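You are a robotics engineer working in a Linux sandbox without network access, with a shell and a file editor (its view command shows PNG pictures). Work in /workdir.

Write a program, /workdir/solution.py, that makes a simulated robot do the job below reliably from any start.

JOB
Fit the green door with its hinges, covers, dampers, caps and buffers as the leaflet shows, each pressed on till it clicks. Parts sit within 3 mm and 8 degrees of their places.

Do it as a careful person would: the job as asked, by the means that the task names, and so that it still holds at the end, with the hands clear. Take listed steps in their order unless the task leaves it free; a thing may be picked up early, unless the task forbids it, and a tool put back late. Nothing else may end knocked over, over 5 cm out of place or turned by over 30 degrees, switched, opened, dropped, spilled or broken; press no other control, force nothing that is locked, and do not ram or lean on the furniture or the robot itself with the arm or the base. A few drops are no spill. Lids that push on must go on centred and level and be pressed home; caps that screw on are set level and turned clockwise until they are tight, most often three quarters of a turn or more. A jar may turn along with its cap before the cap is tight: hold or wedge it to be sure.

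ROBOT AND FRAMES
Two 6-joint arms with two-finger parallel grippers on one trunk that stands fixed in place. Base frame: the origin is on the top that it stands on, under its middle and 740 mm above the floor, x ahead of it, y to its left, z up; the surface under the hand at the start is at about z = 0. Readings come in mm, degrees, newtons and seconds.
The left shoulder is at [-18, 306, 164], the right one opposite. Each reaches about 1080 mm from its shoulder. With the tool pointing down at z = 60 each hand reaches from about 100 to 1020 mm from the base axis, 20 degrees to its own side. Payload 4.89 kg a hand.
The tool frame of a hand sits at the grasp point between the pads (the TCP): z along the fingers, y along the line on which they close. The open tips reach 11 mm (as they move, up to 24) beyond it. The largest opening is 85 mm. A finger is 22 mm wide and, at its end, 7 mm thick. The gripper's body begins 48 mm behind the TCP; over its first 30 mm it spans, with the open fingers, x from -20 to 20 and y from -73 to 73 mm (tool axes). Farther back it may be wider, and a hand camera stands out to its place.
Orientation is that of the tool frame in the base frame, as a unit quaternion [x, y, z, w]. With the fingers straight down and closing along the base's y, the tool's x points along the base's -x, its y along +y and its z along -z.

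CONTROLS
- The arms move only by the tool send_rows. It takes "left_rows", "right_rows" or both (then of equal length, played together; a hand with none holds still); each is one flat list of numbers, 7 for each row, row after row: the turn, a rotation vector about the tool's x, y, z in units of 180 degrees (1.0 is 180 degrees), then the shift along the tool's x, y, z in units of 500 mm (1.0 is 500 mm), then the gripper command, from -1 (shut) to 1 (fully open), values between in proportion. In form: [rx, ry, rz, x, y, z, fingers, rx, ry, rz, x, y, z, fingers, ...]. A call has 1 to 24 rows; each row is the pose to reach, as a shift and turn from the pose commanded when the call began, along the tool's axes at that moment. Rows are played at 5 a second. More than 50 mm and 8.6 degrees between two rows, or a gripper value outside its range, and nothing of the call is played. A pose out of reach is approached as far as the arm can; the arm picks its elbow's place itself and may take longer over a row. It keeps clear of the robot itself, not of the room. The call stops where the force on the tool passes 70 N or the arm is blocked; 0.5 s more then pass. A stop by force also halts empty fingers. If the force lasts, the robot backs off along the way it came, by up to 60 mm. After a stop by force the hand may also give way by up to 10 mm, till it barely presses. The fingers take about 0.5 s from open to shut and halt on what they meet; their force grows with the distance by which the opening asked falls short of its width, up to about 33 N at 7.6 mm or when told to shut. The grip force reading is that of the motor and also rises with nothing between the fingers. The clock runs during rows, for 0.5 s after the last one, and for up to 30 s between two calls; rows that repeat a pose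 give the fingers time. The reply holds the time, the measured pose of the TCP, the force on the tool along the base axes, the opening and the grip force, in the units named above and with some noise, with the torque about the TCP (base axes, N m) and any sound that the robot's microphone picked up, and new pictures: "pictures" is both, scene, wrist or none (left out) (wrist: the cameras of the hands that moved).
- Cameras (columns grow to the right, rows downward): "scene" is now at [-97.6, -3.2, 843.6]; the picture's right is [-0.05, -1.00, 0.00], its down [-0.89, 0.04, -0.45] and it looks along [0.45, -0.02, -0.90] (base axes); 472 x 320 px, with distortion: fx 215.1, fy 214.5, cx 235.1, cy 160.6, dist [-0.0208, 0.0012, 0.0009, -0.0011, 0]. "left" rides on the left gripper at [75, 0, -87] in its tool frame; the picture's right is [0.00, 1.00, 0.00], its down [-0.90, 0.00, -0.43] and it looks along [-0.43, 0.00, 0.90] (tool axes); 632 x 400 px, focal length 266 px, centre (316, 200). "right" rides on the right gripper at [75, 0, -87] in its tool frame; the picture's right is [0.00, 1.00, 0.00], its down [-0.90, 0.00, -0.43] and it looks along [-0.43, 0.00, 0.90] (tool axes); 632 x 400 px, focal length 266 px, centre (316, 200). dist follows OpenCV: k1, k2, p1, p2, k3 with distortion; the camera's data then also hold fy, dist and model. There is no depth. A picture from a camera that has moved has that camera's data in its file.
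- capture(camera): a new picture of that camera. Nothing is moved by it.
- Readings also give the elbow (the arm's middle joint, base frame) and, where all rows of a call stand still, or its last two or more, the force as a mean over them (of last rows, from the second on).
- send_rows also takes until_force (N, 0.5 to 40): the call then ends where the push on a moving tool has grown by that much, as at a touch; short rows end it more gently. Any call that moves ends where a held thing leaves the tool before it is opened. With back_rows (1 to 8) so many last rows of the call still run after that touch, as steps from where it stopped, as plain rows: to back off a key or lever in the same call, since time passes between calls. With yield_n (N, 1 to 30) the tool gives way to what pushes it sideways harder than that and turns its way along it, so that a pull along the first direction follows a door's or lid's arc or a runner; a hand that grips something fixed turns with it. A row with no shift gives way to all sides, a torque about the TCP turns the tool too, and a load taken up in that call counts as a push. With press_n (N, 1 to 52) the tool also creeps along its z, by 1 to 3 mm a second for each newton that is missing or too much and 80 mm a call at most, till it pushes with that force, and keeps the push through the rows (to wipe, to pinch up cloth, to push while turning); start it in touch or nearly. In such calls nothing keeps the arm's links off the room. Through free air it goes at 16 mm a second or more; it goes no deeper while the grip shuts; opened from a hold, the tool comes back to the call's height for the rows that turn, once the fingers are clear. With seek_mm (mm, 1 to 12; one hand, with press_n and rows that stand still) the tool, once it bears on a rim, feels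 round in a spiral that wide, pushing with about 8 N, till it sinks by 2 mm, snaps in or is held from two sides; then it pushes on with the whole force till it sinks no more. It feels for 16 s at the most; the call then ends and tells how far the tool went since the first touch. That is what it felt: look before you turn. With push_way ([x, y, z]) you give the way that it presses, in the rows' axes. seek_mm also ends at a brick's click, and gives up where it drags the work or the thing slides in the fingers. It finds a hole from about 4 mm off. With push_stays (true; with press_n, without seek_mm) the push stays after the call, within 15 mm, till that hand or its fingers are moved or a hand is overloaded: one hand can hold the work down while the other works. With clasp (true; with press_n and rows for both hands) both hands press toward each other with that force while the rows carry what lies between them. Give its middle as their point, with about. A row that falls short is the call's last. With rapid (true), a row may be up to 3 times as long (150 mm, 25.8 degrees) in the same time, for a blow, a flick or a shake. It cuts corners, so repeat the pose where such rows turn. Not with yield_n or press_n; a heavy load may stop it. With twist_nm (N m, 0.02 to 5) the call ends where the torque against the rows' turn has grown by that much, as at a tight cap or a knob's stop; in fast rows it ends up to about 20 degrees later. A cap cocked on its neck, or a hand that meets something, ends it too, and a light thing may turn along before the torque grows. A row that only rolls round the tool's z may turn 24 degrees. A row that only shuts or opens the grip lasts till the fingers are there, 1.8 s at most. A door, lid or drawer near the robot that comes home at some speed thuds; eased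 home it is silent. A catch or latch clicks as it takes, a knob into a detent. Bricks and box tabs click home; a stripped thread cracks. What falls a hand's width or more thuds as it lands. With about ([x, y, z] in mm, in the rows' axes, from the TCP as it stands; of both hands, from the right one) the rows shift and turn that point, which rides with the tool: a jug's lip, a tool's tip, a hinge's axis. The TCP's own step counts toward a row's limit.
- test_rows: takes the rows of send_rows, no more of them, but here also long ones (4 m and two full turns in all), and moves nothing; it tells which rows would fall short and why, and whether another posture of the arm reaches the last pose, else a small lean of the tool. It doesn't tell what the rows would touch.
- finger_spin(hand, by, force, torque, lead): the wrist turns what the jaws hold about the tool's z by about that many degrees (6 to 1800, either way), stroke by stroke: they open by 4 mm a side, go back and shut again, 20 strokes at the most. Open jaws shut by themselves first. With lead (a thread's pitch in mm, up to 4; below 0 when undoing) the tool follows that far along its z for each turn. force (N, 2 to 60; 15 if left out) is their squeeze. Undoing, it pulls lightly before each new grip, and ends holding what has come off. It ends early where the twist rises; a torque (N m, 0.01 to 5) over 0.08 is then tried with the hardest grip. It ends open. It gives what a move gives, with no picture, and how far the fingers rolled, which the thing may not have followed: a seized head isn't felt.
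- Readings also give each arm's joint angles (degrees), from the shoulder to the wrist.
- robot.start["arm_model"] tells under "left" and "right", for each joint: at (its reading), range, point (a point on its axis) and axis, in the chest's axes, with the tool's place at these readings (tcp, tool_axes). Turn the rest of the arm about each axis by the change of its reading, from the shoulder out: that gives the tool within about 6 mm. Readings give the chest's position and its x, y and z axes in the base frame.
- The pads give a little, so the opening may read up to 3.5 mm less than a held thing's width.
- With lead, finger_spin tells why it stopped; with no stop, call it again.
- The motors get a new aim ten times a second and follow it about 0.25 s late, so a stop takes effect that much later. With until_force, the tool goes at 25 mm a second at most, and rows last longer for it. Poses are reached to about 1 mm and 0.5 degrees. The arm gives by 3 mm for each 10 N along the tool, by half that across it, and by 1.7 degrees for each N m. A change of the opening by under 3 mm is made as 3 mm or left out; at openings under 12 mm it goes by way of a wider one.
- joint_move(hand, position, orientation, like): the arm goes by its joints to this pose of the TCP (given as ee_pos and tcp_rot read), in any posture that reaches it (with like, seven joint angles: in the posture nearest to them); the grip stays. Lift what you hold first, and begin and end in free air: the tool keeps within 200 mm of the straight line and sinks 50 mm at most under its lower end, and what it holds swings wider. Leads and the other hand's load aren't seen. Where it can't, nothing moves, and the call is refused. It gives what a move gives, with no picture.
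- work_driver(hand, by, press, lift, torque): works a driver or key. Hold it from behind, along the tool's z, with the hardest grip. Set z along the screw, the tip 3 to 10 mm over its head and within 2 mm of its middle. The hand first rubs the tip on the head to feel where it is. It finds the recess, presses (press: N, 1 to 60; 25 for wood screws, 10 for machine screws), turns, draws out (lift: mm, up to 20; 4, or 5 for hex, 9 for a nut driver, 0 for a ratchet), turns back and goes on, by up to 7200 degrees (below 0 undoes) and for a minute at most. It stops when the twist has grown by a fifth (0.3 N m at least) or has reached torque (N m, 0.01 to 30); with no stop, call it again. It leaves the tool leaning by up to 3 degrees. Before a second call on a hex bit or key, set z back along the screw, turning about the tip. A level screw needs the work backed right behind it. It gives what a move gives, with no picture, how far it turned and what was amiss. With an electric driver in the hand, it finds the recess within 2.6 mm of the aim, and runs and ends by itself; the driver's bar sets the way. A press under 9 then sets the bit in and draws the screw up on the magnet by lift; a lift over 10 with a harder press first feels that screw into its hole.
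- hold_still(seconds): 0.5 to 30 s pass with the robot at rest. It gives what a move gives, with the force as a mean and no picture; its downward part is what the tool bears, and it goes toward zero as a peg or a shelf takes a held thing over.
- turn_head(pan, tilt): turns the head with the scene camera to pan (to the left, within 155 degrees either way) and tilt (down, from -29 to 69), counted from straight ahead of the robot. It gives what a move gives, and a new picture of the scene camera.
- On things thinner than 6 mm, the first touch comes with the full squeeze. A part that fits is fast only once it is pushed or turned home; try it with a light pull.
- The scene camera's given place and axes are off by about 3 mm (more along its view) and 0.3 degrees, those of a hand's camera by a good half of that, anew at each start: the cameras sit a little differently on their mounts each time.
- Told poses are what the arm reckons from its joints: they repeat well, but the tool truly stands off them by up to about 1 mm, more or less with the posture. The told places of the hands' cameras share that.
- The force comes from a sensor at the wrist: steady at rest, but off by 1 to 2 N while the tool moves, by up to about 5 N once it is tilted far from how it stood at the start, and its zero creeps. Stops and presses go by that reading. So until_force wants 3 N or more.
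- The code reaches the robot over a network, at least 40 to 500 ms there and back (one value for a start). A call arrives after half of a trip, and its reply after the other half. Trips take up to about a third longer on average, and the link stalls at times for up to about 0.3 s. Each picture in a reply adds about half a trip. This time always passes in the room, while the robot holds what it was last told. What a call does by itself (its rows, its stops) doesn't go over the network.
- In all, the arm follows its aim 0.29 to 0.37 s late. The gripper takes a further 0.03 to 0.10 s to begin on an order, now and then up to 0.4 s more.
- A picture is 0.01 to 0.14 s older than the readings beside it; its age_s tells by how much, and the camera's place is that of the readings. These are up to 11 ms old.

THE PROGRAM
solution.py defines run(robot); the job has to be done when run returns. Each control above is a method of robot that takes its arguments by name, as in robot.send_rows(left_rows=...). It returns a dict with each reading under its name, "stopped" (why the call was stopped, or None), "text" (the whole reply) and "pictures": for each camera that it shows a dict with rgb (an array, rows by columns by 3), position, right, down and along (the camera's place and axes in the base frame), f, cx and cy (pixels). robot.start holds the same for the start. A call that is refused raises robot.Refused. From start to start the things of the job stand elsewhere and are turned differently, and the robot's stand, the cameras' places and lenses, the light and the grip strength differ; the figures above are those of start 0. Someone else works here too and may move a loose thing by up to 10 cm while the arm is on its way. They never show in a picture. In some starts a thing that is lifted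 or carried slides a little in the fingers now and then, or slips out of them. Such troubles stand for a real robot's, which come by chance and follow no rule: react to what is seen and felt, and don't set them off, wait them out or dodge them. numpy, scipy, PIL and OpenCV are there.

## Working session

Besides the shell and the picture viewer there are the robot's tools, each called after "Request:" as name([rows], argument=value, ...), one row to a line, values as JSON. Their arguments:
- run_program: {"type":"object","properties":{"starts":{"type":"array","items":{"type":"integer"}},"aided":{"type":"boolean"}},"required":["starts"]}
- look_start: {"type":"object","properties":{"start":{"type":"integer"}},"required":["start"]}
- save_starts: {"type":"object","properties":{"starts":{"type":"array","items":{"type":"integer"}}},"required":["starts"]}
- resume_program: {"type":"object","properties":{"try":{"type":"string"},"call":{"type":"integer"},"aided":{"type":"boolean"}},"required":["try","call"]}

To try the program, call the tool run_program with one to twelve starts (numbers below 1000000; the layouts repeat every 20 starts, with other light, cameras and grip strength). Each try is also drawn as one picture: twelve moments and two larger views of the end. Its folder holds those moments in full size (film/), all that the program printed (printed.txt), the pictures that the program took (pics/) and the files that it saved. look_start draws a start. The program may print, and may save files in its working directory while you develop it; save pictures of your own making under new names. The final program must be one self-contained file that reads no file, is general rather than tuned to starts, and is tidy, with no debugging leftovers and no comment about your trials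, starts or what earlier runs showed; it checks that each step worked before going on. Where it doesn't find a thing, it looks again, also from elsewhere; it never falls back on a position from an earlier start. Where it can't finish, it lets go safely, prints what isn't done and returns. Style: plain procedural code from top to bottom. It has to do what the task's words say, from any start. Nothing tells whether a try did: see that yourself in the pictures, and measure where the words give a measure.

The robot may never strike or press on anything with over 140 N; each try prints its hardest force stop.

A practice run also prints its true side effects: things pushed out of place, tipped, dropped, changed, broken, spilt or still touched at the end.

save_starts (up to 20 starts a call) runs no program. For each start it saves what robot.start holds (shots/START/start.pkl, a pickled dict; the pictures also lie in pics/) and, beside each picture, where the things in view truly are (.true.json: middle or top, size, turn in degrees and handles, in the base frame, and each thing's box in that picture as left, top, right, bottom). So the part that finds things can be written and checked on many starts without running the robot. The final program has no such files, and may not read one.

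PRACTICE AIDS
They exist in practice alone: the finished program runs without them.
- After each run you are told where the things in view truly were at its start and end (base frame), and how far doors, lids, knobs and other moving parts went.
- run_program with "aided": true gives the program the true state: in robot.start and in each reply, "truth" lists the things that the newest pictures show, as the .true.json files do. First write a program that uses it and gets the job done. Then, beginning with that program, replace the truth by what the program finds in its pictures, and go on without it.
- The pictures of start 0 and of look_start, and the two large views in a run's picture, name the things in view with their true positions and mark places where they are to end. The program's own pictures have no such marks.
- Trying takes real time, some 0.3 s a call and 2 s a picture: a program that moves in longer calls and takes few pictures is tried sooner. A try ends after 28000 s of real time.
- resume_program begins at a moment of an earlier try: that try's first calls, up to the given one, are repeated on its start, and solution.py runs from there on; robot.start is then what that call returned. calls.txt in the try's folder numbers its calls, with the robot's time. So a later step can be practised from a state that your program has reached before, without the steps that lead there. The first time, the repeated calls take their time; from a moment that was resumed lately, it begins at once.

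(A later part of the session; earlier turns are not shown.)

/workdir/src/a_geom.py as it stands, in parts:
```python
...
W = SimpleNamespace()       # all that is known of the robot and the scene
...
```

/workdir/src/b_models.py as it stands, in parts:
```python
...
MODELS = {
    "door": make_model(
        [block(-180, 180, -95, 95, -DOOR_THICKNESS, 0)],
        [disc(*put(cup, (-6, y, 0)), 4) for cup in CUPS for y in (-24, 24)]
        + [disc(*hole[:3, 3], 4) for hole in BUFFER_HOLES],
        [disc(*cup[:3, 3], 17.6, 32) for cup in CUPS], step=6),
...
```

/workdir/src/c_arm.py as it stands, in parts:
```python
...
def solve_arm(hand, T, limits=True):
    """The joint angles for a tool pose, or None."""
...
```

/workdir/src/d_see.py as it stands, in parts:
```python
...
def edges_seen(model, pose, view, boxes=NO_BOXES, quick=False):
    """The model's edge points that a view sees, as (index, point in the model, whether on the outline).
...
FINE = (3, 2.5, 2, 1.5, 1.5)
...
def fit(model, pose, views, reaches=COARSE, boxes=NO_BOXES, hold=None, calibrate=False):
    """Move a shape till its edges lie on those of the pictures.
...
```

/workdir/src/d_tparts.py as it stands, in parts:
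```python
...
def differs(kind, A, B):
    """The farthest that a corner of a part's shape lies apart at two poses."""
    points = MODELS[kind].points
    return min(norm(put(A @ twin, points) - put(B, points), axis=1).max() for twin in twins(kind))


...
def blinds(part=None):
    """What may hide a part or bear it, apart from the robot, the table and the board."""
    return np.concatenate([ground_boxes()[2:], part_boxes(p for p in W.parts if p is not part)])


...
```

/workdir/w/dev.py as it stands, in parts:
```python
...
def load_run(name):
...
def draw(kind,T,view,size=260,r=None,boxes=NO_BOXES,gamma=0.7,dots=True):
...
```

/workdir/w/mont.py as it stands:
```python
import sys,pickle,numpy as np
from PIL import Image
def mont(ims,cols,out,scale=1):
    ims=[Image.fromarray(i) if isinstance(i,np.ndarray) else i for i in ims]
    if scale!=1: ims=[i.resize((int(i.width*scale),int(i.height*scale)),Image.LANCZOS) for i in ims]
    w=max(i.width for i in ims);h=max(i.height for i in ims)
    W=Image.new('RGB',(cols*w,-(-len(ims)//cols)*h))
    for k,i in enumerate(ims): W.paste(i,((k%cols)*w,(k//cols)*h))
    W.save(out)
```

```bash
cd /workdir && cat w/hooks.py w/x2.py w/dev.py; cat w/fake.py; ls w runs
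```

```text
# ---------------------------------------------------------------- dev hooks
import pickle, time, traceback
DEV = SimpleNamespace(views=[], tag="", log=[], t0=time.time())
_take_view = take_view
def take_view(camera):
    reply = W.robot.capture(camera=camera)
    view = make_view(camera, reply["pictures"][camera])
    d = {k: v for k, v in vars(view).items() if k not in ("image", "rgb")}
    d.update(png=cv2.imencode(".png", view.rgb)[1], tag=DEV.tag, truth=reply.get("truth"), time=W.reading["time_s"],
             opening=opening(camera) if camera in HANDS else None)
    view.number = len(DEV.views)
    DEV.views.append(d)
    return view
def dev_save():
    state = {k: v for k, v in vars(W).items() if k not in ("robot", "reading", "views")}
    try:
        pickle.dump({"views": DEV.views, "log": DEV.log, "state": state}, open("dev.pkl", "wb"))
    except Exception:
        pickle.dump({"views": DEV.views, "log": DEV.log, "state": {k: state[k] for k in ("mount", "camera", "board", "door")}}, open("dev.pkl", "wb"))
    print("dev: sim", W.reading["time_s"], "real", round(time.time() - DEV.t0), "cpu", round(time.process_time()), "views", len(DEV.views))
_run = globals().get("run")
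def run(robot):
    np.set_printoptions(precision=2, suppress=True, linewidth=170)
    try:
        (globals().get("experiment") or _run)(robot)
    except Exception:
        print(traceback.format_exc())
    dev_save()
def _brief(v):
    if isinstance(v, np.ndarray) and v.shape == (4, 4):
        return f"{v[:3, 3].round(1)}{Rotation.from_matrix(v[:3, :3]).as_euler('ZYX', degrees=True).round(1)}"
    if isinstance(v, (float, np.floating)): return f"{v:.2f}"
    if isinstance(v, tuple): return "(" + ", ".join(map(_brief, v)) + ")"
    return str(v) if isinstance(v, (str, bool, int, np.bool_, type(None))) else "."
def trace(name, before=None, after=None):
    f = globals()[name]
    def g(*a, **k):
        b = before(*a, **k) if before else None
        try:
            r = f(*a, **k)
        except Setback as e:
            print(f"  [{W.reading['time_s']:.0f} v{len(DEV.views)-1}] {name} !! {e}")
            raise
        print(f"  [{W.reading['time_s']:.0f} v{len(DEV.views)-1}] {name} {after(r, b, *a, **k) if after else _brief(r)}")
        return r
    globals()[name] = g
def _plan(r, b, part, *a, **k):
    if r is None: return f"{part.kind} none"
    return (f"{part.kind} {r.pick.hand[0]}{r.place.hand[0]} c{r.cost:.0f} w{r.pick.width:.0f}/{r.pick.gape:.0f} "
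            f"t{angle((r.pick.pose @ r.pick.grasp)[:3, 2], -UP):.0f}/{angle((r.place.pose @ r.place.grasp)[:3, 2], -UP):.0f} at {r.pick.grasp[:3, 3].round(0)} cpu {time.process_time() - b:.0f}")
trace("plan_carry", lambda *a, **k: time.process_time(), _plan)
trace("track_door", lambda v: W.door, lambda r, b, v: f"{r:.2f} d{_brief(inv(b) @ W.door)}")
trace("check_hand", lambda h, v: W.load[h].in_hand, lambda r, b, h, v: f"{r:.2f} o{opening(h)} d{_brief(inv(b) @ W.load[h].in_hand)}")
trace("inspect", lambda p, *a: p.pose, lambda r, b, p, *a: f"{p.kind} {_brief(p.pose)} moved {differs(p.kind, b, p.pose):.1f} m{refit(p, r)[1]:.2f}")
trace("come_down", None, lambda r, b, h, *a: f"{h} short {r:.2f} f{force(h).round(1)}")
trace("push", lambda h, *a: (tool_pose(h), W.snaps), lambda r, b, h, way, *a: f"{r} went {(tool_pose(h) - b[0])[:3, 3] @ way:.2f} f{force(h).round(1)} snaps {W.snaps - b[1]}")
trace("close_on", None, lambda r, b, p, pose, stop: f"o{opening(stop.hand)} f{force(stop.hand).round(1)}")
trace("hold_door", None, lambda r, b, *a: f"{W.holder} {W.holder and (put(inv(W.door), put(tool_pose(W.holder), (0, 0, tip_reach(0)))).round(1), force(W.holder).round(1))}")
trace("calibrate", None, lambda r, b, v: f"{r:.2f} door {_brief(W.door)} rise {W.rise[2, 3]:.1f}")
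def dev_state(name):
    pickle.dump({k: v for k, v in vars(W).items() if k not in ("robot", "reading")}, open(name, "wb"))
def probe(hand, way, limit, zero, ref):
    """press in steps and list force against height"""
    out = []
    for _ in range(16):
        n = W.snaps
        slide(hand, shift(*way * 1.0) @ tool_pose(hand), 1, rest=1)
        f = force(hand) - zero
        out.append(f"{ref()[2]:.1f}:{-f @ way:.0f}" + ("*" if W.snaps > n else ""))
        if -f @ way > limit or W.snaps > n: break
    print("   probe", " ".join(out), "at", ref().round(1), "f", f.round(1))
    return W.snaps > n

def experiment(robot):
    take_stock(begin(robot))
    for kind in KINDS:
        for k in ((0,) if kind != "hinge" else (0,)):
            seat0 = min(SEATS[kind], key=lambda s: (W.door @ s)[Y, 3])
            part = min((p for p in W.parts if p.kind == kind and p.pose is not None), key=lambda p: p.pose[Y, 3] * (-1 if kind == "buffer" else 1))
            DEV.tag = kind
            try:
                views = inspect(part)
                plan = plan_carry(part, seat_goals(kind, [seat0] if kind != "buffer" else SEATS[kind]))
                pick_up(part, plan.pick, views)
                if plan.meeting is not None:
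                    hand_over(part, plan.pick, plan.place, plan.meeting)
                stop = plan.place; hand = stop.hand
                tool = lambda h=0: W.door @ stop.seat @ shift(0, 0, h) @ inv(part.in_hand)
                hold_door(hand, [tool(), tool(40)], put(stop.seat, PRESS_SPOTS[kind]))
                v1 = look_at(hand, put(W.door, stop.seat[:3, 3]), 190)
                track_door([v1]); check_hand(hand, v1)
                go(hand, tool(HOVER[kind]))
                v2 = take_view(hand)
                track_door([v1, v2]); check_hand(hand, v2)
                DEV.log.append((kind, len(DEV.views) - 1, part.in_hand, W.door))
                zero, normal = force(hand), W.door[:3, Z]
                ref = lambda: (inv(W.door @ stop.seat) @ tool_pose(hand) @ part.in_hand)[:3, 3]
                come_down(hand, tool(-1), -normal, 16, 4)
                take_view(hand)
                snapped = probe(hand, -normal, 32, zero, ref) if kind != "hinge" else False
                take_view(hand)
                ease(hand, zero)
                print("   eased", ref().round(1), force(hand) - zero)
                part.pose = tool_pose(hand) @ part.in_hand
                set_fingers(hand, stop.gape); W.load[hand] = None; part.in_hand = None
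                back_off(hand, -tool_pose(hand)[:3, Z], 45)
                if not snapped:
                    h, pose = plan_press(part, (hand,))
                    go(h, shift(*normal * 20) @ pose, 0)
                    take_view(h)
                    zero = force(h)
                    come_down(h, shift(*-normal * 3) @ pose, -normal, 10, 4)
                    ref = lambda: put(inv(W.door @ stop.seat) @ tool_pose(h), (0, 0, tip_reach(0))) - PRESS_SPOTS[kind]
                    snapped = probe(h, -normal, 40, zero, ref)
                    back_off(h, normal, 35)
                leave_door()
                vs = []
                for _ in range(3): vs.append(look_at(hand, middle_of(part), 150, vs, 40))
                track_door(vs)
                pose, m = refit(part, vs)
                print("   RESULT", kind, snapped, _brief(inv(W.door @ stop.seat) @ pose), round(m, 2))
                DEV.log.append(("result", kind, len(DEV.views) - 3, pose, W.door, stop.seat))
                part.seat = inv(W.door) @ pose if kind != "hinge" else stop.seat; part.pose = W.door @ part.seat
                dev_state(f"state_{kind}.pkl")
            except Setback as e:
                print("SETBACK", e); return
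import sys,pickle,json,time,glob,os
sys.path.insert(0,'/workdir/w')
SRC=sorted(glob.glob('/workdir/src/[a-z]_*.py'))
for f in SRC: exec(compile(open(f).read(),f,'exec'))
from mont import mont
np.set_printoptions(precision=2,suppress=True,linewidth=170)
def truth(s):
    out={}
    for f in glob.glob(f'/workdir/shots/{s%20}/pics/*.true.json'):
        for o in json.load(open(f))['things']: out[(o['name'],tuple(o['centre']))]=o
    return list(out.values())
def load_start(s):
    return begin(SimpleNamespace(start=pickle.load(open(f'/workdir/shots/{s}/start.pkl','rb'))))
def load_run(name):
    d=pickle.load(open(f'/workdir/runs/{name}/dev.pkl','rb'))
    s=int(name.split('start')[1])
    if not hasattr(W,'camera'): load_start(s%20)
    for k,v in d['state'].items(): setattr(W,k,v)
    views=[]
    for i,x in enumerate(d['views']):
        v=SimpleNamespace(**x); v.rgb=cv2.imdecode(x['png'],1); v.image=cv2.GaussianBlur(v.rgb.astype(np.float32),(0,0),0.6); v.number=i; views.append(v)
    return views,d['log']
def draw(kind,T,view,size=260,r=None,boxes=NO_BOXES,gamma=0.7,dots=True):
    m=MODELS[kind]; e=edges_seen(m,T,view,boxes)
    uv=project(view,put(T,m.points))[0]
    c=(uv.min(0)+uv.max(0))/2; r=r or (uv.max(0)-uv.min(0)).max()/2+10; sc=size/(2*r)
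    A=np.array([[sc,0,size/2-c[0]*sc],[0,sc,size/2-c[1]*sc]])
    im=cv2.warpAffine(view.rgb,A,(size,size),flags=cv2.INTER_CUBIC)
    im=(255*(im/255.)**gamma).astype(np.uint8)
    if dots and len(e[0]):
        for p in project(view,put(T,e[1]))[0]@A[:,:2].T+A[:,2]: cv2.circle(im,(int(round(p[0])),int(round(p[1]))),1,(255,0,255),-1)
    return im
exec(open('/workdir/w/dev.py').read())
class Fake:
    """kinematic stand-in: rows are reached exactly; pictures are the start's."""
    def __init__(s,n):
        s.start=pickle.load(open(f'/workdir/shots/{n}/start.pkl','rb')); s.r={k:v for k,v in s.start.items() if k!='pictures'}; s.rows=0; s.calls=0
    def send_rows(s,**kw):
        s.calls+=1
        for h in HANDS:
            if h+'_rows' in kw:
                R=np.array(kw[h+'_rows']).reshape(-1,7); T0=tool_pose(h); last=np.eye(4); s.rows+=len(R)
                for r in R:
                    M=shift(*r[3:6]*500)@spin(r[:3]*180); d,a=apart(last,M); assert d<50 and a<8.6,(d,a); last=M
                T=T0@M; s.r[h+'_ee_pos']=list(T[:3,3]); s.r[h+'_tcp_rot']=list(Rotation.from_matrix(T[:3,:3]).as_quat())
                s.r[h+'_joint angles']=list(np.insert(solve_arm(h,T,False),2,0)); s.r[h+'_opening']=(R[-1,6]+1)*42.5
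                s.r['time_s']+=len(R)*.2+.8
        return dict(s.r)
    def capture(s,camera):
        p=dict(s.start['pictures'][camera]); C=tool_pose(camera)@W.camera[camera]
        p.update(position=C[:3,3],right=C[:3,0],down=C[:3,1],along=C[:3,2]); return {'pictures':{camera:p}}
if __name__=='__main__':
  for n in range(20):
    f=Fake(n); v=begin(f); W.board=rough_board(v); W.door=rough_door(v); t=time.time()
    vs=survey(SURVEY); print(n,len(vs),f.calls,f.rows,round(f.r['time_s']),round(time.time()-t,1),[int(heading(x.tool@DOWN)) for x in vs])
runs:
002_start1
003_start3
004_start3
005_start5
006_start5
007_start5
008_start0
008_start1
008_start2
008_start3
009_start10
009_start12
009_start16
009_start17
009_start4
009_start8
010_start1
010_start3

w:
a.png
b.png
c5.npy
c5f.npy
dev.py
f0.py
fake.py
fit0.py
hooks.py
k.py
kin.py
lib0.py
lib1.py
lib2.py
m1.py
m2.py
m3.py
m4.py
meas.py
mont.py
o1
o2
scenes0.png
scenes1.png
state0.pkl
state1.pkl
state10.pkl
state12.pkl
state16.pkl
state17.pkl
state2.pkl
state3.pkl
state4.pkl
state8.pkl
sum.py
t1.py
t10.py
t2.py
t3.py
t4.py
t5.py
t6.py
t7.py
t8.py
t9.py
x1.py
x2.py
```

```bash
cd /workdir && cat runs/010_start3/printed.txt | cut -c1-220; echo ======; cat runs/010_start1/printed.txt | cut -c1-220; tail -8 runs/010_start1/calls.txt | cut -c1-400; ls runs/010_start1
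```

```text
  [61 v19] calibrate 0.61 door [329.9  90.3  34.2][-90.3  -0.1  -0.2] rise 0.6
  [97 v21] inspect hinge [ 359.3 -332.8   14. ][108.1   8.8  -0. ] moved 1.4 m0.54
  [97 v21] plan_carry hinge rr c2 w16/36 t9/0 at [31.  0. 32.] cpu 1
  [109 v22] come_down right short 0.25 f[0.6 0.3 0.1]
  [110 v22] close_on o16.0 f[0.2 0.  0.5]
  [113 v22] hold_door None None
  [117 v23] track_door 0.80 d[ 0.6 -0.4  0. ][ 0.1  0.  -0. ]
  [117 v23] check_hand 0.47 o16.0 d[ 0.7  0.2 -0.3][-0.  -0.3 -0. ]
  [124 v24] track_door 0.82 d[-0.4  0.1  0. ][-0.  0. -0.]
  [124 v24] check_hand 0.50 o16.0 d[-1.1 -0.7 -0.5][-0.  -0.2  0. ]
  [131 v24] come_down right short 9.54 f[ 1.2  0.3 -0.5]
   eased [-0.3  0.1  8.4] [ 1.7  0.4 -0.9]
  [143 v27] come_down right short -0.11 f[ 0.2 -0.3  0.6]
   probe 4.1:1 3.1:1 2.0:0 0.9:0 0.7:3 0.6:3 0.5:6 0.5:8 0.4:11 0.3:14 0.2:16 0.3:19 0.2:21 -1.1:22* at [-0.4  0.2 -1.1] f [-5.8 -4.1 22. ]
  [175 v30] track_door 0.63 d[-0.2  0.1  0. ][-0.  0. -0.]
   RESULT hinge True [-0.2 -0.1 -0.1][ 0.  -0.2  0.1] 0.5
  [180 v32] inspect cover [ 211.2 -148.4   10.2][143.6  13.4  -7.4] moved 1.9 m0.75
  [180 v32] plan_carry cover rr c12 w69/85 t15/0 at [-3.  0. 15.] cpu 1
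  [192 v33] come_down right short -0.50 f[-0.2  0.8  0.4]
  [194 v33] close_on o69.2 f[-0.7  0.6  0.1]
  [196 v33] hold_door None None
  [198 v34] track_door 0.55 d[-1.4  1.5 -0. ][ 0.6  0.  -0. ]
  [198 v34] check_hand 0.73 o69.2 d[ 0.2  0.1 -0. ][-0.   0.7  0. ]
  [200 v35] track_door 0.55 d[-0.  -0.2 -0. ][ 0.1  0.  -0. ]
  [200 v35] check_hand 0.71 o69.2 d[0.2 0.1 0.1][-0.   0.1  0. ]
  [204 v35] come_down right short 4.80 f[ 0.2 -0.1  1.7]
   probe 3.7:3 3.5:4 2.1:5 2.0:5 1.7:7 1.6:10 1.4:13 1.4:15 1.4:15 0.3:18* at [-0.2 -0.3  0.3] f [-4.9  1.5 17.7]
   eased [-0.1 -0.3  0.2] [0.6 1.7 0.2]
  [234 v40] track_door 0.53 d[-0.4  0.4  0. ][-0.2 -0.   0. ]
   RESULT cover True [0.  0.1 0.6][-0.6 -2.6 -0. ] 0.62
  [240 v42] inspect damper [ 304.5 -182.7   18.9][-43.8   1.6   1.1] moved 2.0 m0.70
  [240 v42] plan_carry damper rr c2 w23/43 t2/0 at [-0.  0. 19.] cpu 1
  [254 v43] come_down right short 0.12 f[0.1 0.2 0.4]
  [256 v43] close_on o23.1 f[ 0.4 -0.1  1.3]
  [266 v44] track_door 0.65 d[ 0.9  0.2 -0. ][0.1 0.  0. ]
  [273 v44] come_down left short 3.42 f[ 0.  -0.1  0.8]
  [275 v44] hold_door left (array([-125.8,  -49.6,   -0.7]), array([-9.7,  3.4, 34.1]))
  [277 v45] track_door 0.64 d[-1.  0. -0.][-0.1  0.  -0. ]
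  [277 v45] check_hand 0.56 o23.1 d[ 0.7 -0.7  0.3][ 0.   0.2 -0. ]
  [280 v46] track_door 0.68 d[ 0.   0.1 -0. ][ 0.  0. -0.]
  [280 v46] check_hand 0.65 o23.1 d[-0.2  0.3 -0.4][-0.   0.5 -0. ]
  [286 v46] come_down right short 2.32 f[ 0.2 -0.5  0.9]
   probe 1.2:3 1.1:5 0.9:7 0.6:9 0.5:12 0.5:12 0.4:14 -0.3:16* at [ 0.5 -0.2 -0.3] f [ 0.4 -4.2 15.6]
   eased [ 0.5 -0.3 -0.3] [ 1.1 -0.4  0.4]
  [314 v51] track_door 0.65 d[ 0.4  0.6 -0. ][ 0.1  0.  -0. ]
   RESULT damper True [-0.2 -0.  -0. ][-0.3  1.3  0.5] 0.72
  [321 v53] inspect cap [ 260.8 -249.    15.1][82.8  0.9 -1. ] moved 1.9 m0.85
  [321 v53] plan_carry cap rr c5 w22/42 t1/0 at [-0.  0. 20.] cpu 1
  [338 v54] come_down right short 0.23 f[0.2 0.2 0.8]
  [339 v54] close_on o22.4 f[0.4 0.2 1. ]
  [343 v55] track_door 0.71 d[-0.2 -0.3  0.9][-0.2 -1.1  0.7]
  [351 v55] come_down left short 3.72 f[ 0.1 -0.4  1. ]
  [352 v55] hold_door left (array([-125. ,  -50.2,    1.7]), array([-8.9,  2.9, 34.5]))
  [355 v56] track_door 0.64 d[ 0.2 -0.2 -0.5][ 0.2  1.1 -0.7]
  [355 v56] check_hand 0.66 o22.4 d[-0.7 -0.2  0.6][-0.  -0.5 -0. ]
  [360 v57] track_door 0.64 d[-0.1  0.3  0. ][ 0.  0. -0.]
  [360 v57] check_hand 0.68 o22.4 d[ 0.4  0.2 -0.3][-0.  -0.4 -0. ]
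  [368 v57] come_down right short 1.23 f[-0.7  0.7  2.1]
   probe -0.1:4 -0.3:7 -0.3:6 -1.1:7* at [-0.1  0.  -1.1] f [-2.3  2.   7.2]
   eased [-0.1  0.  -1.1] [-0.6  0.2  2.9]
  [390 v62] track_door 0.61 d[ 0.   0.1 -0. ][ 0.1  0.  -0. ]
   RESULT cap True [1.5 0.2 0. ][-0.1  0.9 -1.6] 0.76
  [397 v64] inspect buffer [267.7 316.5  15.6][-31.   88.7 -14.2] moved 2.9 m0.59
  [397 v64] plan_carry buffer rl c54 w8/28 t1/0 at [-21.   0. -14.] cpu 12
SETBACK the buffer is no longer as it was seen
dev: sim 415.4 real 593 cpu 56 views 66
======
  [78 v19] calibrate 0.70 door [255.9  57.5  34.5][-53.1  -0.1  -0.1] rise 0.8
  [99 v21] inspect hinge [ 453.2 -222.4   21.2][177.    3.7  -0.2] moved 1.0 m0.56
  [99 v21] plan_carry hinge rr c7 w16/36 t4/0 at [31.  0. 33.] cpu 1
  [112 v22] come_down right short 0.22 f[0.1 0.5 1.1]
  [114 v22] close_on o16.0 f[0.  0.4 1. ]
  [120 v23] track_door 0.70 d[0.1 0.4 0. ][ 0. -0. -0.]
  [129 v23] come_down left short 3.11 f[0.  0.2 0.3]
  [131 v23] hold_door left (array([-75.2,  24.2,  -1.1]), array([-8. ,  5.5, 32.9]))
  [133 v24] track_door 0.78 d[-0.4 -0.3  0. ][-0. -0.  0.]
  [133 v24] check_hand 0.52 o16.0 d[-0.1  0.3  0. ][-0.  -0.4  0. ]
  [140 v25] track_door 0.78 d[-0.1 -0.  -0. ][-0.  0. -0.]
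  [140 v25] check_hand 0.52 o16.0 d[-0.6  0.2 -0.2][ 0.  -0.2 -0. ]
  [150 v25] come_down right short 1.92 f[0.  0.2 0.9]
   eased [0.2 0.4 0.9] [-0.4  0.4  1.5]
  [166 v28] come_down right short 2.46 f[0.5 0.3 1.5]
   probe 0.3:3 0.1:6 0.1:8 -0.0:11 -0.1:13 -0.2:16 -0.3:18 -0.4:21 -0.4:21 -1.1:22* at [ 0.3 -0.1 -1.1] f [-5.1 -4.4 22.3]
  [199 v31] track_door 0.70 d[0.7 0.1 0. ][ 0. -0.  0.]
   RESULT hinge True [-0.1  0.2 -0.1][-0.   0.2  0.1] 0.49
  [206 v33] inspect cover [ 160.6 -273.8   10.4][147.   13.7  -8.2] moved 1.7 m0.71
  [206 v33] plan_carry cover ll c28 w69/85 t16/0 at [-3.  0. 15.] cpu 1
  [233 v34] come_down left short 30.62 f[-0.9 -0.3 -0.7]
  [234 v34] close_on !! the fingers met something on the way to the cover
SETBACK the fingers met something on the way to the cover
dev: sim 234.1 real 323 cpu 21 views 35
114 225.0 s send_rows
115 225.4 s capture
116 227.4 s send_rows
117 228.7 s send_rows
118 229.9 s send_rows
119 231.1 s send_rows
120 232.7 s send_rows
121 234.1 s send_rows
calls.txt
dev.pkl
film
film.png
pics
printed.txt
solution.py
state_hinge.pkl
```

```bash
cd /workdir && cat w/sum.py w/t7.py w/t9.py w/mont.py; python3 w/sum.py | cut -c1-250 | head -130
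```

```text
import json,glob,pickle,numpy as np
from PIL import Image
for s in range(20):
    t=json.load(open(f'shots/{s}/pics/000_scene.true.json'))['things']
    st=pickle.load(open(f'shots/{s}/start.pkl','rb'))
    print('---',s,st['left_ee_pos'],st['right_ee_pos'],st['head pan, tilt'],st['chest position'])
    for o in t:
        print('  ',o['name'],o['centre'],o['size'],o['yaw'],o['tilt'],o['foot_top_z'],{k:v for k,v in o.items() if k not in('name','centre','size','yaw','tilt','foot_top_z','box')} or '')
exec(open('/workdir/w/dev.py').read())
NAMES={'hinge':'cup hinge','cover':'cup cover','damper':'hinge damper','cap':'arm cap','buffer':'door buffer'}
def prep(name):
    vs,_=load_run(name); s=int(name.split('start')[1]); W.reading=pickle.load(open(f'/workdir/shots/{s%20}/start.pkl','rb'))
    sv=[v for v in vs if v.tag=='survey']; W.parts=[]; W.bearing=None; W.rise=np.eye(4)
    level=shift(*W.board[:2,3],0)@turn(Z,heading(W.board))
    W.board,sb=fit(MODELS['board'],level,sv,(9,7)+COARSE,W.door@MODELS['door'].boxes,hold=(level,LEVEL))
    ok=find_door(sv)
    door, score = fit(MODELS["door"], W.door, vs, COARSE + COARSE, calibrate=True)
    board, sb = fit(MODELS["board"], W.board, vs, COARSE, door @ MODELS["door"].boxes, (W.board, FLAT))
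    W.rise = shift(0, 0, -board[Z, 3]-0.6); W.board=shift(0,0,0.6)@W.rise@board; W.door=W.rise@door
    print(name,'door',ok,W.door[:3,3],round(heading(W.door),1),'tilt',round(angle(door[:3,2],UP),2),'rise',round(W.rise[2,3],2),round(score,2),round(sb,2),W.board[:2,3])
    W.parts=[new_part(k,None) for k in KINDS for _ in (0,1)]
    find_parts(sv); T=truth(s); out=[]
    for p in W.parts:
        if p.pose is None: out.append(p.kind+' LOST'); continue
        c=middle_of(p); tt=[o for o in T if o['name']==NAMES[p.kind]]; e=min([norm(c-o['centre']) for o in tt]+[99])
        out.append(f"{p.kind[:3]} {e:.1f} m{merit(p.kind,p.pose,fit(MODELS[p.kind],p.pose,best_views(sv,c,4),(1.5,),blinds())[1],best_views(sv,c,4)):.2f}" if e<10 else f"{p.kind[:3]}? {c.round()}")
    print('  ',' | '.join(out))
    pickle.dump({k:getattr(W,k) for k in ('board','door','parts','mount','camera','rise')},open(f'/workdir/w/state{s%20}.pkl','wb'))
for name in sys.argv[1:]: prep(name)
exec(open('/workdir/w/dev.py').read())
for s in map(int,sys.argv[1:]):
    load_start(s); vars(W).update(pickle.load(open(f'/workdir/w/state{s}.pkl','rb'))); print('--',s)
    for kind in KINDS:
        free=list(SEATS[kind])
        for p in [p for p in W.parts if p.kind==kind]:
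            t=time.time()
            if kind=='buffer': p.pose=min((p.pose@turn(Z,a) for a in range(0,360,3)),key=lambda T:abs(T[2,1]))
            seat=min(free,key=lambda T:-(W.door@T)[1,3]*np.sign(middle_of(p)[1]-W.door[1,3])); free=[f for f in free if f is not seat]
            pl=plan_carry(p,seat_goals(kind,[seat]))
            if pl is None:
                site=make_site(kind,p.pose,scene_boxes(p),PICK_GAPES); n=[len(good_stops([site],h,3)) for h in HANDS]
                print('\n  ',kind,middle_of(p).round(),'NONE',n,np.isfinite(site.guess).sum(),[(h,sum(v<np.inf for k,v in site.arms.items() if k[0]==h)) for h in HANDS],round(time.time()-t,1))
            else:
                a=p.pose@pl.pick.grasp; b=pl.place.pose@pl.place.grasp
                print(f" {kind[:3]} {pl.pick.hand[0]}{pl.place.hand[0]} c{pl.cost:.0f} w{pl.pick.width:.0f} t{angle(a[:3,2],-UP):.0f}/{angle(b[:3,2],-UP):.0f} {time.time()-t:.0f}s",end=';')
            p.seat=seat; p.pose=W.door@seat
    print()
import sys,pickle,numpy as np
from PIL import Image
def mont(ims,cols,out,scale=1):
    ims=[Image.fromarray(i) if isinstance(i,np.ndarray) else i for i in ims]
    if scale!=1: ims=[i.resize((int(i.width*scale),int(i.height*scale)),Image.LANCZOS) for i in ims]
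    w=max(i.width for i in ims);h=max(i.height for i in ims)
    W=Image.new('RGB',(cols*w,-(-len(ims)//cols)*h))
    for k,i in enumerate(ims): W.paste(i,((k%cols)*w,(k//cols)*h))
    W.save(out)
--- 0 [474.1, -23.6, 262.1] [280.5, -760.4, 308.1] [-2.9, 63.5] [0.2, 0.2, 164.0]
   green cupboard door [329.0, -35.0, 25.0] [360.0, 190.0, 19.0] 91.0 0 [15.0, 34.0] 
   cup hinge [187.0, 265.0, 17.0] [62.0, 101.0, 36.0] 67.0 22 [-22.0, 56.0] 
   cup hinge [489.0, -292.0, 26.0] [62.0, 101.0, 36.0] 91.0 3 [6.0, 47.0] 
   cup cover [273.0, 358.0, 13.0] [69.0, 23.0, 8.0] -137.0 0 [9.0, 17.0] 
   cup cover [315.0, -402.0, 12.0] [69.0, 23.0, 8.0] 145.0 6 [5.0, 19.0] 
   hinge damper [375.0, 283.0, 20.0] [23.0, 39.0, 21.0] -178.0 0 [9.0, 30.0] 
   hinge damper [188.0, -291.0, 12.0] [23.0, 39.0, 21.0] -28.0 90 [0.0, 23.0] 
   arm cap [475.0, 324.0, 15.0] [22.0, 30.0, 12.0] -91.0 0 [9.0, 21.0] 
   arm cap [228.0, -370.0, 15.0] [22.0, 30.0, 12.0] 169.0 0 [9.0, 21.0] 
   door buffer [478.0, -394.0, 16.0] [14.0, 14.0, 18.0] 90.0 93 [8.0, 24.0] 
   leaflet [625.0, -10.0, 133.0] [420.0, 193.0, 265.0] -90.0 0 [0.0, 265.0] 
   hinge parts board [365.0, -10.0, 13.0] [800.0, 300.0, 25.0] -90.0 0 [0.0, 25.0] 
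   new rubber mount [293.0, -695.0, 28.0] [16.0, 16.0, 36.0] -90.0 0 [10.0, 46.0] 
   new rubber mount [248.0, -695.0, 28.0] [16.0, 16.0, 36.0] -90.0 0 [10.0, 46.0] 
   new rubber mount [203.0, -695.0, 28.0] [16.0, 16.0, 36.0] -90.0 0 [10.0, 46.0] 
   cracked rubber mount [293.0, -655.0, 28.0] [16.0, 16.0, 36.0] -90.0 0 [10.0, 46.0] 
--- 1 [474.1, -20.5, 267.8] [384.0, -579.0, 358.6] [6.6, 65.4] [0.1, -0.1, 163.8]
   green cupboard door [256.0, 58.0, 25.0] [360.0, 190.0, 19.0] -53.0 0 [15.0, 34.0] 
   cup hinge [428.0, 342.0, 26.0] [62.0, 101.0, 36.0] 25.0 3 [6.0, 47.0] 
   cup hinge [421.0, -220.0, 26.0] [62.0, 101.0, 36.0] 87.0 4 [4.0, 47.0] 
   cup cover [262.0, 431.0, 12.0] [69.0, 23.0, 8.0] 46.0 4 [5.0, 19.0] 
   cup cover [161.0, -274.0, 11.0] [69.0, 23.0, 8.0] 60.0 13 [0.0, 22.0] 
   hinge damper [443.0, 438.0, 20.0] [23.0, 39.0, 21.0] 134.0 0 [9.0, 30.0] 
   hinge damper [198.0, -180.0, 20.0] [23.0, 39.0, 21.0] 13.0 0 [9.0, 30.0] 
   arm cap [184.0, 409.0, 15.0] [22.0, 30.0, 12.0] 130.0 0 [9.0, 21.0] 
   arm cap [245.0, -335.0, 15.0] [22.0, 30.0, 12.0] 46.0 0 [9.0, 21.0] 
   leaflet [575.0, 40.0, 133.0] [420.0, 193.0, 265.0] -90.0 0 [0.0, 265.0] 
   hinge parts board [315.0, 40.0, 13.0] [800.0, 300.0, 25.0] -90.0 0 [0.0, 25.0] 
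   cracked rubber mount [243.0, -605.0, 28.0] [16.0, 16.0, 36.0] -90.0 0 [10.0, 46.0] 
   new rubber mount [243.0, -645.0, 28.0] [16.0, 16.0, 36.0] -90.0 0 [10.0, 46.0] 
   pad plate [345.0, -675.0, 5.0] [170.0, 58.0, 10.0] -90.0 0 [0.0, 10.0] 
   leaflet [509.0, -800.0, 133.0] [420.0, 193.0, 265.0] -90.0 0 [0.0, 265.0] 
   spares block [175.0, -625.0, 8.0] [80.0, 176.0, 16.0] -90.0 0 [0.0, 16.0] 
--- 2 [388.4, -7.4, 367.0] [519.8, -546.8, 263.4] [5.1, 61.9] [0.1, 0.0, 163.9]
   green cupboard door [314.0, 52.0, 25.0] [360.0, 190.0, 19.0] 94.0 0 [15.0, 34.0] 
   cup hinge [193.0, 417.0, 16.0] [62.0, 101.0, 36.0] 145.0 33 [-27.0, 60.0] 
   cup hinge [279.0, -210.0, 22.0] [62.0, 101.0, 36.0] 101.0 16 [-10.0, 53.0] 
   cup cover [331.0, 477.0, 12.0] [69.0, 23.0, 8.0] -63.0 3 [6.0, 18.0] 
   cup cover [348.0, -303.0, 12.0] [69.0, 23.0, 8.0] -59.0 4 [5.0, 18.0] 
   hinge damper [484.0, 473.0, 20.0] [23.0, 39.0, 21.0] -117.0 0 [9.0, 30.0] 
   hinge damper [504.0, -246.0, 20.0] [23.0, 39.0, 21.0] 125.0 0 [9.0, 30.0] 
   arm cap [266.0, 293.0, 15.0] [22.0, 30.0, 12.0] -90.0 0 [9.0, 21.0] 
   arm cap [473.0, -316.0, 13.0] [22.0, 30.0, 12.0] -24.0 23 [0.0, 26.0] 
   door buffer [382.0, 432.0, 16.0] [14.0, 14.0, 18.0] -165.0 93 [8.0, 24.0] 
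   door buffer [504.0, -79.0, 16.0] [14.0, 14.0, 18.0] 114.0 93 [8.0, 24.0] 
   leaflet [559.0, -750.0, 133.0] [420.0, 193.0, 265.0] -90.0 0 [0.0, 265.0] 
   pad plate [395.0, -625.0, 5.0] [170.0, 58.0, 10.0] -90.0 0 [0.0, 10.0] 
   hinge parts board [365.0, 90.0, 13.0] [800.0, 300.0, 25.0] -90.0 0 [0.0, 25.0] 
   leaflet [625.0, 90.0, 133.0] [420.0, 193.0, 265.0] -90.0 0 [0.0, 265.0] 
   spares block [225.0, -575.0, 8.0] [80.0, 176.0, 16.0] -90.0 0 [0.0, 16.0] 
--- 3 [474.9, -2.0, 292.7] [508.1, -587.7, 314.9] [6.2, 61.0] [-0.2, 0.2, 164.0]
   green cupboard door [330.0, 90.0, 25.0] [360.0, 190.0, 19.0] -90.0 0 [15.0, 34.0] 
   cup hinge [530.0, 430.0, 19.0] [62.0, 101.0, 36.0] -87.0 24 [-18.0, 56.0] 
   cup hinge [350.0, -301.0, 15.0] [62.0, 101.0, 36.0] 18.0 9 [-10.0, 41.0] 
   cup cover [273.0, 478.0, 13.0] [69.0, 23.0, 8.0] 26.0 0 [9.0, 17.0] 
   cup cover [212.0, -149.0, 11.0] [69.0, 23.0, 8.0] 55.0 13 [0.0, 22.0] 
   hinge damper [317.0, 354.0, 20.0] [23.0, 39.0, 21.0] 89.0 0 [9.0, 30.0] 
   hinge damper [301.0, -179.0, 20.0] [23.0, 39.0, 21.0] -134.0 0 [9.0, 30.0] 
   arm cap [341.0, 443.0, 15.0] [22.0, 30.0, 12.0] 113.0 0 [9.0, 21.0] 
   arm cap [261.0, -249.0, 15.0] [22.0, 30.0, 12.0] -7.0 0 [9.0, 21.0] 
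   door buffer [418.0, -170.0, 19.0] [14.0, 14.0, 18.0] 136.0 93 [11.0, 27.0] 
   leaflet [625.0, 90.0, 133.0] [420.0, 193.0, 265.0] -90.0 0 [0.0, 265.0] 
   leaflet [559.0, -750.0, 133.0] [420.0, 193.0, 265.0] -90.0 0 [0.0, 265.0] 
   hinge parts board [365.0, 90.0, 13.0] [800.0, 300.0, 25.0] -90.0 0 [0.0, 25.0] 
   pad plate [395.0, -625.0, 5.0] [170.0, 58.0, 10.0] -90.0 0 [0.0, 10.0] 
   spares block [225.0, -575.0, 8.0] [80.0, 176.0, 16.0] -90.0 0 [0.0, 16.0] 
   new rubber mount [203.0, -595.0, 28.0] [16.0, 16.0, 36.0] -90.0 0 [10.0, 46.0] 
--- 4 [467.6, 82.8, 365.9] [502.0, -448.5, 331.0] [11.5, 62.6] [-0.0, 0.1, 163.9]
   green cupboard door [309.0, 162.0, 22.0] [360.0, 190.0, 19.0] -168.0 2 [9.0, 36.0] 
   cup hinge [387.0, 482.0, 22.0] [62.0, 101.0, 36.0] 153.0 8 [-3.0, 48.0] 
   cup hinge [479.0, -274.0, 26.0] [62.0, 101.0, 36.0] 129.0 4 [5.0, 47.0] 
   cup cover [511.0, 358.0, 12.0] [69.0, 23.0, 8.0] -48.0 6 [4.0, 19.0] 
   cup cover [246.0, -258.0, 13.0] [69.0, 23.0, 8.0] 50.0 0 [9.0, 17.0] 
   hinge damper [284.0, 464.0, 20.0] [23.0, 39.0, 21.0] 173.0 0 [9.0, 30.0] 
   hinge damper [301.0, -154.0, 20.0] [23.0, 39.0, 21.0] 144.0 0 [9.0, 30.0] 
   arm cap [314.0, 382.0, 15.0] [22.0, 30.0, 12.0] -22.0 0 [9.0, 21.0] 
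   arm cap [232.0, -139.0, 15.0] [22.0, 30.0, 12.0] 103.0 0 [9.0, 21.0] 
   door buffer [524.0, 446.0, 7.0] [14.0, 14.0, 18.0] 17.0 93 [-3.0, 17.0] 
   leaflet [625.0, 90.0, 133.0] [420.0, 193.0, 265.0] -90.0 0 [0.0, 265.0] 
   hinge parts board [365.0, 90.0, 13.0] [800.0, 300.0, 25.0] -90.0 0 [0.0, 25.0] 
   pad plate [395.0, -625.0, 5.0] [170.0, 58.0, 10.0] -90.0 0 [0.0, 10.0] 
   leaflet [559.0, -750.0, 133.0] [420.0, 193.0, 265.0] -90.0 0 [0.0, 265.0] 
--- 5 [458.4, 475.1, 310.8] [411.2, -381.4, 362.6] [10.3, 61.9] [-0.1, 0.1, 164.1]
   green cupboard door [293.0, 101.0, 25.0] [360.0, 190.0, 19.0] 97.0 0 [15.0, 34.0] 
   cup hinge [453.0, 348.0, 32.0] [62.0, 101.0, 36.0] -90.0 0 [14.0, 50.0] 
   cup hinge [453.0, -168.0, 32.0] [62.0, 101.0, 36.0] -90.0 0 [14.0, 50.0] 
   cup cover [280.0, 472.0, 13.0] [69.0, 23.0, 8.0] 159.0 0 [9.0, 17.0] 
   cup cover [501.0, -310.0, 11.0] [69.0, 23.0, 8.0] 148.0 15 [0.0, 23.0] 
   hinge damper [496.0, 418.0, 20.0] [23.0, 39.0, 21.0] -99.0 0 [9.0, 30.0] 
   hinge damper [364.0, -218.0, 20.0] [23.0, 39.0, 21.0] 66.0 0 [9.0, 30.0] 
   arm cap [359.0, 447.0, 15.0] [22.0, 30.0, 12.0] -175.0 0 [9.0, 21.0] 
   arm cap [344.0, -285.0, 15.0] [22.0, 30.0, 12.0] -132.0 0 [9.0, 21.0] 
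   door buffer [471.0, 491.0, 16.0] [14.0, 14.0, 18.0] -10.0 93 [8.0, 24.0] 
   door buffer [257.0, -167.0, 16.0] [14.0, 14.0, 18.0] 130.0 93 [8.0, 24.0] 
   cracked rubber mount [292.0, -555.0, 28.0] [16.0, 16.0, 36.0] -90.0 0 [10.0, 46.0] 
   cracked rubber mount [247.0, -555.0, 28.0] [16.0, 16.0, 36.0] -90.0 0 [10.0, 46.0] 
   new rubber mount [292.0, -595.0, 28.0] [16.0, 16.0, 36.0] -90.0 0 [10.0, 46.0] 
   new rubber mount [247.0, -595.0, 28.0] [16.0, 16.0, 36.0] -90.0 0 [10.0, 46.0] 
   cracked rubber mount [202.0, -555.0, 28.0] [16.0, 16.0, 36.0] -90.0 0 [10.0, 46.0] 
--- 6 [443.1, 487.7, 304.1] [579.9, -556.3, 273.8] [20.2, 57.2] [0.1, 0.0, 164.0]
   green cupboard door [306.0, 82.0, 22.0] [360.0, 190.0, 19.0] 6.0 2 [9.0, 35.0] 
   cup hinge [360.0, -204.0, 22.0] [62.0, 101.0, 36.0] -169.0 16 [-10.0, 54.0] 
   cup cover [501.0, 444.0, 12.0] [69.0, 23.0, 8.0] 179.0 3 [6.0, 17.0] 
   cup cover [221.0, -214.0, 12.0] [69.0, 23.0, 8.0] 180.0 2 [7.0, 17.0] 
   hinge damper [335.0, 379.0, 20.0] [23.0, 39.0, 21.0] 28.0 0 [9.0, 30.0] 
   hinge damper [275.0, -266.0, 20.0] [23.0, 39.0, 21.0] 146.0 0 [9.0, 30.0] 
   arm cap [516.0, 346.0, 12.0] [22.0, 30.0, 12.0] 89.0 26 [0.0, 24.0] 
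   arm cap [217.0, -114.0, 15.0] [22.0, 30.0, 12.0] 134.0 0 [9.0, 21.0] 
   door buffer [474.0, 391.0, 16.0] [14.0, 14.0, 18.0] 9.0 93 [9.0, 23.0] 
   leaflet [559.0, -750.0, 133.0] [420.0, 193.0, 265.0] -90.0 0 [0.0, 265.0] 
   pad plate [395.0, -625.0, 5.0] [170.0, 58.0, 10.0] -90.0 0 [0.0, 10.0] 
   new rubber mount [248.0, -595.0, 28.0] [16.0, 16.0, 36.0] -90.0 0 [10.0, 46.0] 
   spares block [225.0, -575.0, 8.0] [80.0, 176.0, 16.0] -90.0 0 [0.0, 16.0] 
--- 7 [474.6, -19.2, 290.9] [470.2, -624.3, 339.5] [-6.2, 63.8] [-0.1, 0.1, 164.0]
   green cupboard door [305.0, -11.0, 25.0] [360.0, 190.0, 19.0] -112.0 0 [15.0, 34.0] 
   cup hinge [189.0, 272.0, 18.0] [62.0, 101.0, 36.0] 65.0 23 [-22.0, 57.0] 
   cup hinge [487.0, -393.0, 19.0] [62.0, 101.0, 36.0] 179.0 24 [-18.0, 56.0] 
   cup cover [321.0, 343.0, 13.0] [69.0, 23.0, 8.0] 113.0 0 [9.0, 17.0] 
   cup cover [254.0, -231.0, 13.0] [69.0, 23.0, 8.0] -32.0 0 [9.0, 17.0] 
   hinge damper [476.0, 348.0, 20.0] [23.0, 39.0, 21.0] -47.0 0 [9.0, 30.0] 
   hinge damper [291.0, -315.0, 20.0] [23.0, 39.0, 21.0] -178.0 0 [9.0, 30.0] 
   arm cap [236.0, 357.0, 15.0] [22.0, 30.0, 12.0] 61.0 0 [9.0, 21.0] 
   arm cap [363.0, -337.0, 15.0] [22.0, 30.0, 12.0] 59.0 0 [9.0, 21.0] 
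   door buffer [345.0, 252.0, 16.0] [14.0, 14.0, 18.0] -25.0 93 [8.0, 24.0] 
   door buffer [531.0, -262.0, 7.0] [14.0, 14.0, 18.0] -30.0 93 [-1.0, 15.0] 
   leaflet [625.0, -10.0, 133.0] [420.0, 193.0, 265.0] -90.0 0 [0.0, 265.0] 
   hinge parts board [365.0, -10.0, 13.0] [800.0, 300.0, 25.0] -90.0 0 [0.0, 25.0] 
   leaflet [559.0, -850.0, 133.0] [420.0, 193.0, 265.0] -90.0 0 [0.0, 265.0] 
   pad plate [395.0, -725.0, 5.0] [170.0, 58.0, 10.0] -90.0 0 [0.0, 10.0] 
```

View /workdir/start0/pics/000_scene.png

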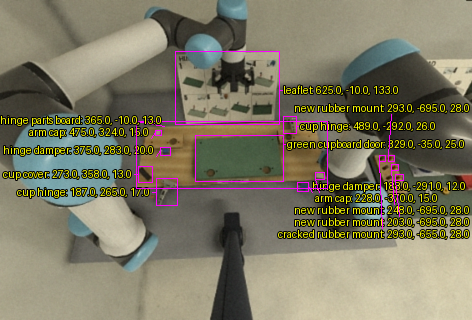

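```bash
cd /workdir && ls runs/010_start1/film runs/010_start1/pics | head -80 | tr '\n' ' '; cat > w/u1.py <<'E'
exec(open('/workdir/w/dev.py').read())
vs,log=load_run('010_start1')
p=[p for p in W.parts if p.kind=='cover' and p.pose[1,3]<0][0]
a=vs[34].rgb.copy()
print(vs[34].tool, solve_arm('left',vs[34].tool))
vs3,log=load_run('010_start3')
b=[p for p in W.parts if p.kind=='buffer' and p.pose[1,3]>0][0]
ims=[draw('buffer',b.pose,v,200,r=30) for v in vs3[-3:]]
print(b.pose)
for v in vs3[-3:]:
    pose,score=fit(MODELS['buffer'],b.pose,[v],FINE,blinds(b),(b.pose,20)); print(score,differs('buffer',pose,b.pose),len(edges_seen(MODELS['buffer'],b.pose,v,blinds(b))[0]))
mont([a,vs3[-1].rgb,np.hstack(ims)],2,'w/a.png')
E
python3 w/u1.py
```

```text
runs/010_start1/film: 00_0s.png 01_16s.png 02_27s.png 03_48s.png 04_73s.png 05_96s.png 06_116s.png 07_129s.png 08_155s.png 09_185s.png 10_206s.png 11_234s.png  runs/010_start1/pics: 000_left.json 000_left.png 000_right.json 000_right.png 000_scene.json 000_scene.png 002_left.json 002_left.png 004_left.json 004_left.png 007_left.json 007_left.png 010_left.json 010_left.png 012_left.json 012_left.png 014_left.json 014_left.png 019_right.json 019_right.png 021_right.json 021_right.png 024_right.json 024_right.png 027_right.json 027_right.png 029_right.json 029_right.png 032_right.json 032_right.png 035_right.json 035_right.png 037_right.json 037_right.png 040_right.json 040_right.png 042_right.json 042_right.png 045_left.json 045_left.png 047_left.json 047_left.png 051_left.json 051_left.png 054_left.json 054_left.png 057_right.json 057_right.png 059_right.json 059_right.png 062_right.json 062_right.png 074_left.json 074_left.png 084_right.json 084_right.png 088_right.json 088_right.png 095_right.json 095_right.png 096_right.json 096_right.png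 101_right.json 101_right.png 125_right.json [[   0.81   -0.51    0.28  146.9 ]
 [  -0.53   -0.85   -0.01 -275.4 ]
 [   0.24   -0.14   -0.96   69.5 ]
 [   0.      0.      0.      1.  ]] [  77.26   36.21   86.61  127.05  105.68 -135.21]
[[  0.02   0.29   0.96 267.7 ]
 [ -0.01   0.96  -0.29 316.53]
 [ -1.    -0.01   0.02  15.57]
 [  0.     0.     0.     1.  ]]
0.6102562709456834 0.15182003591076487 62
0.5678191873984134 0.19513797266296196 58
0.25165372071223435 0.2162636332431342 60
```

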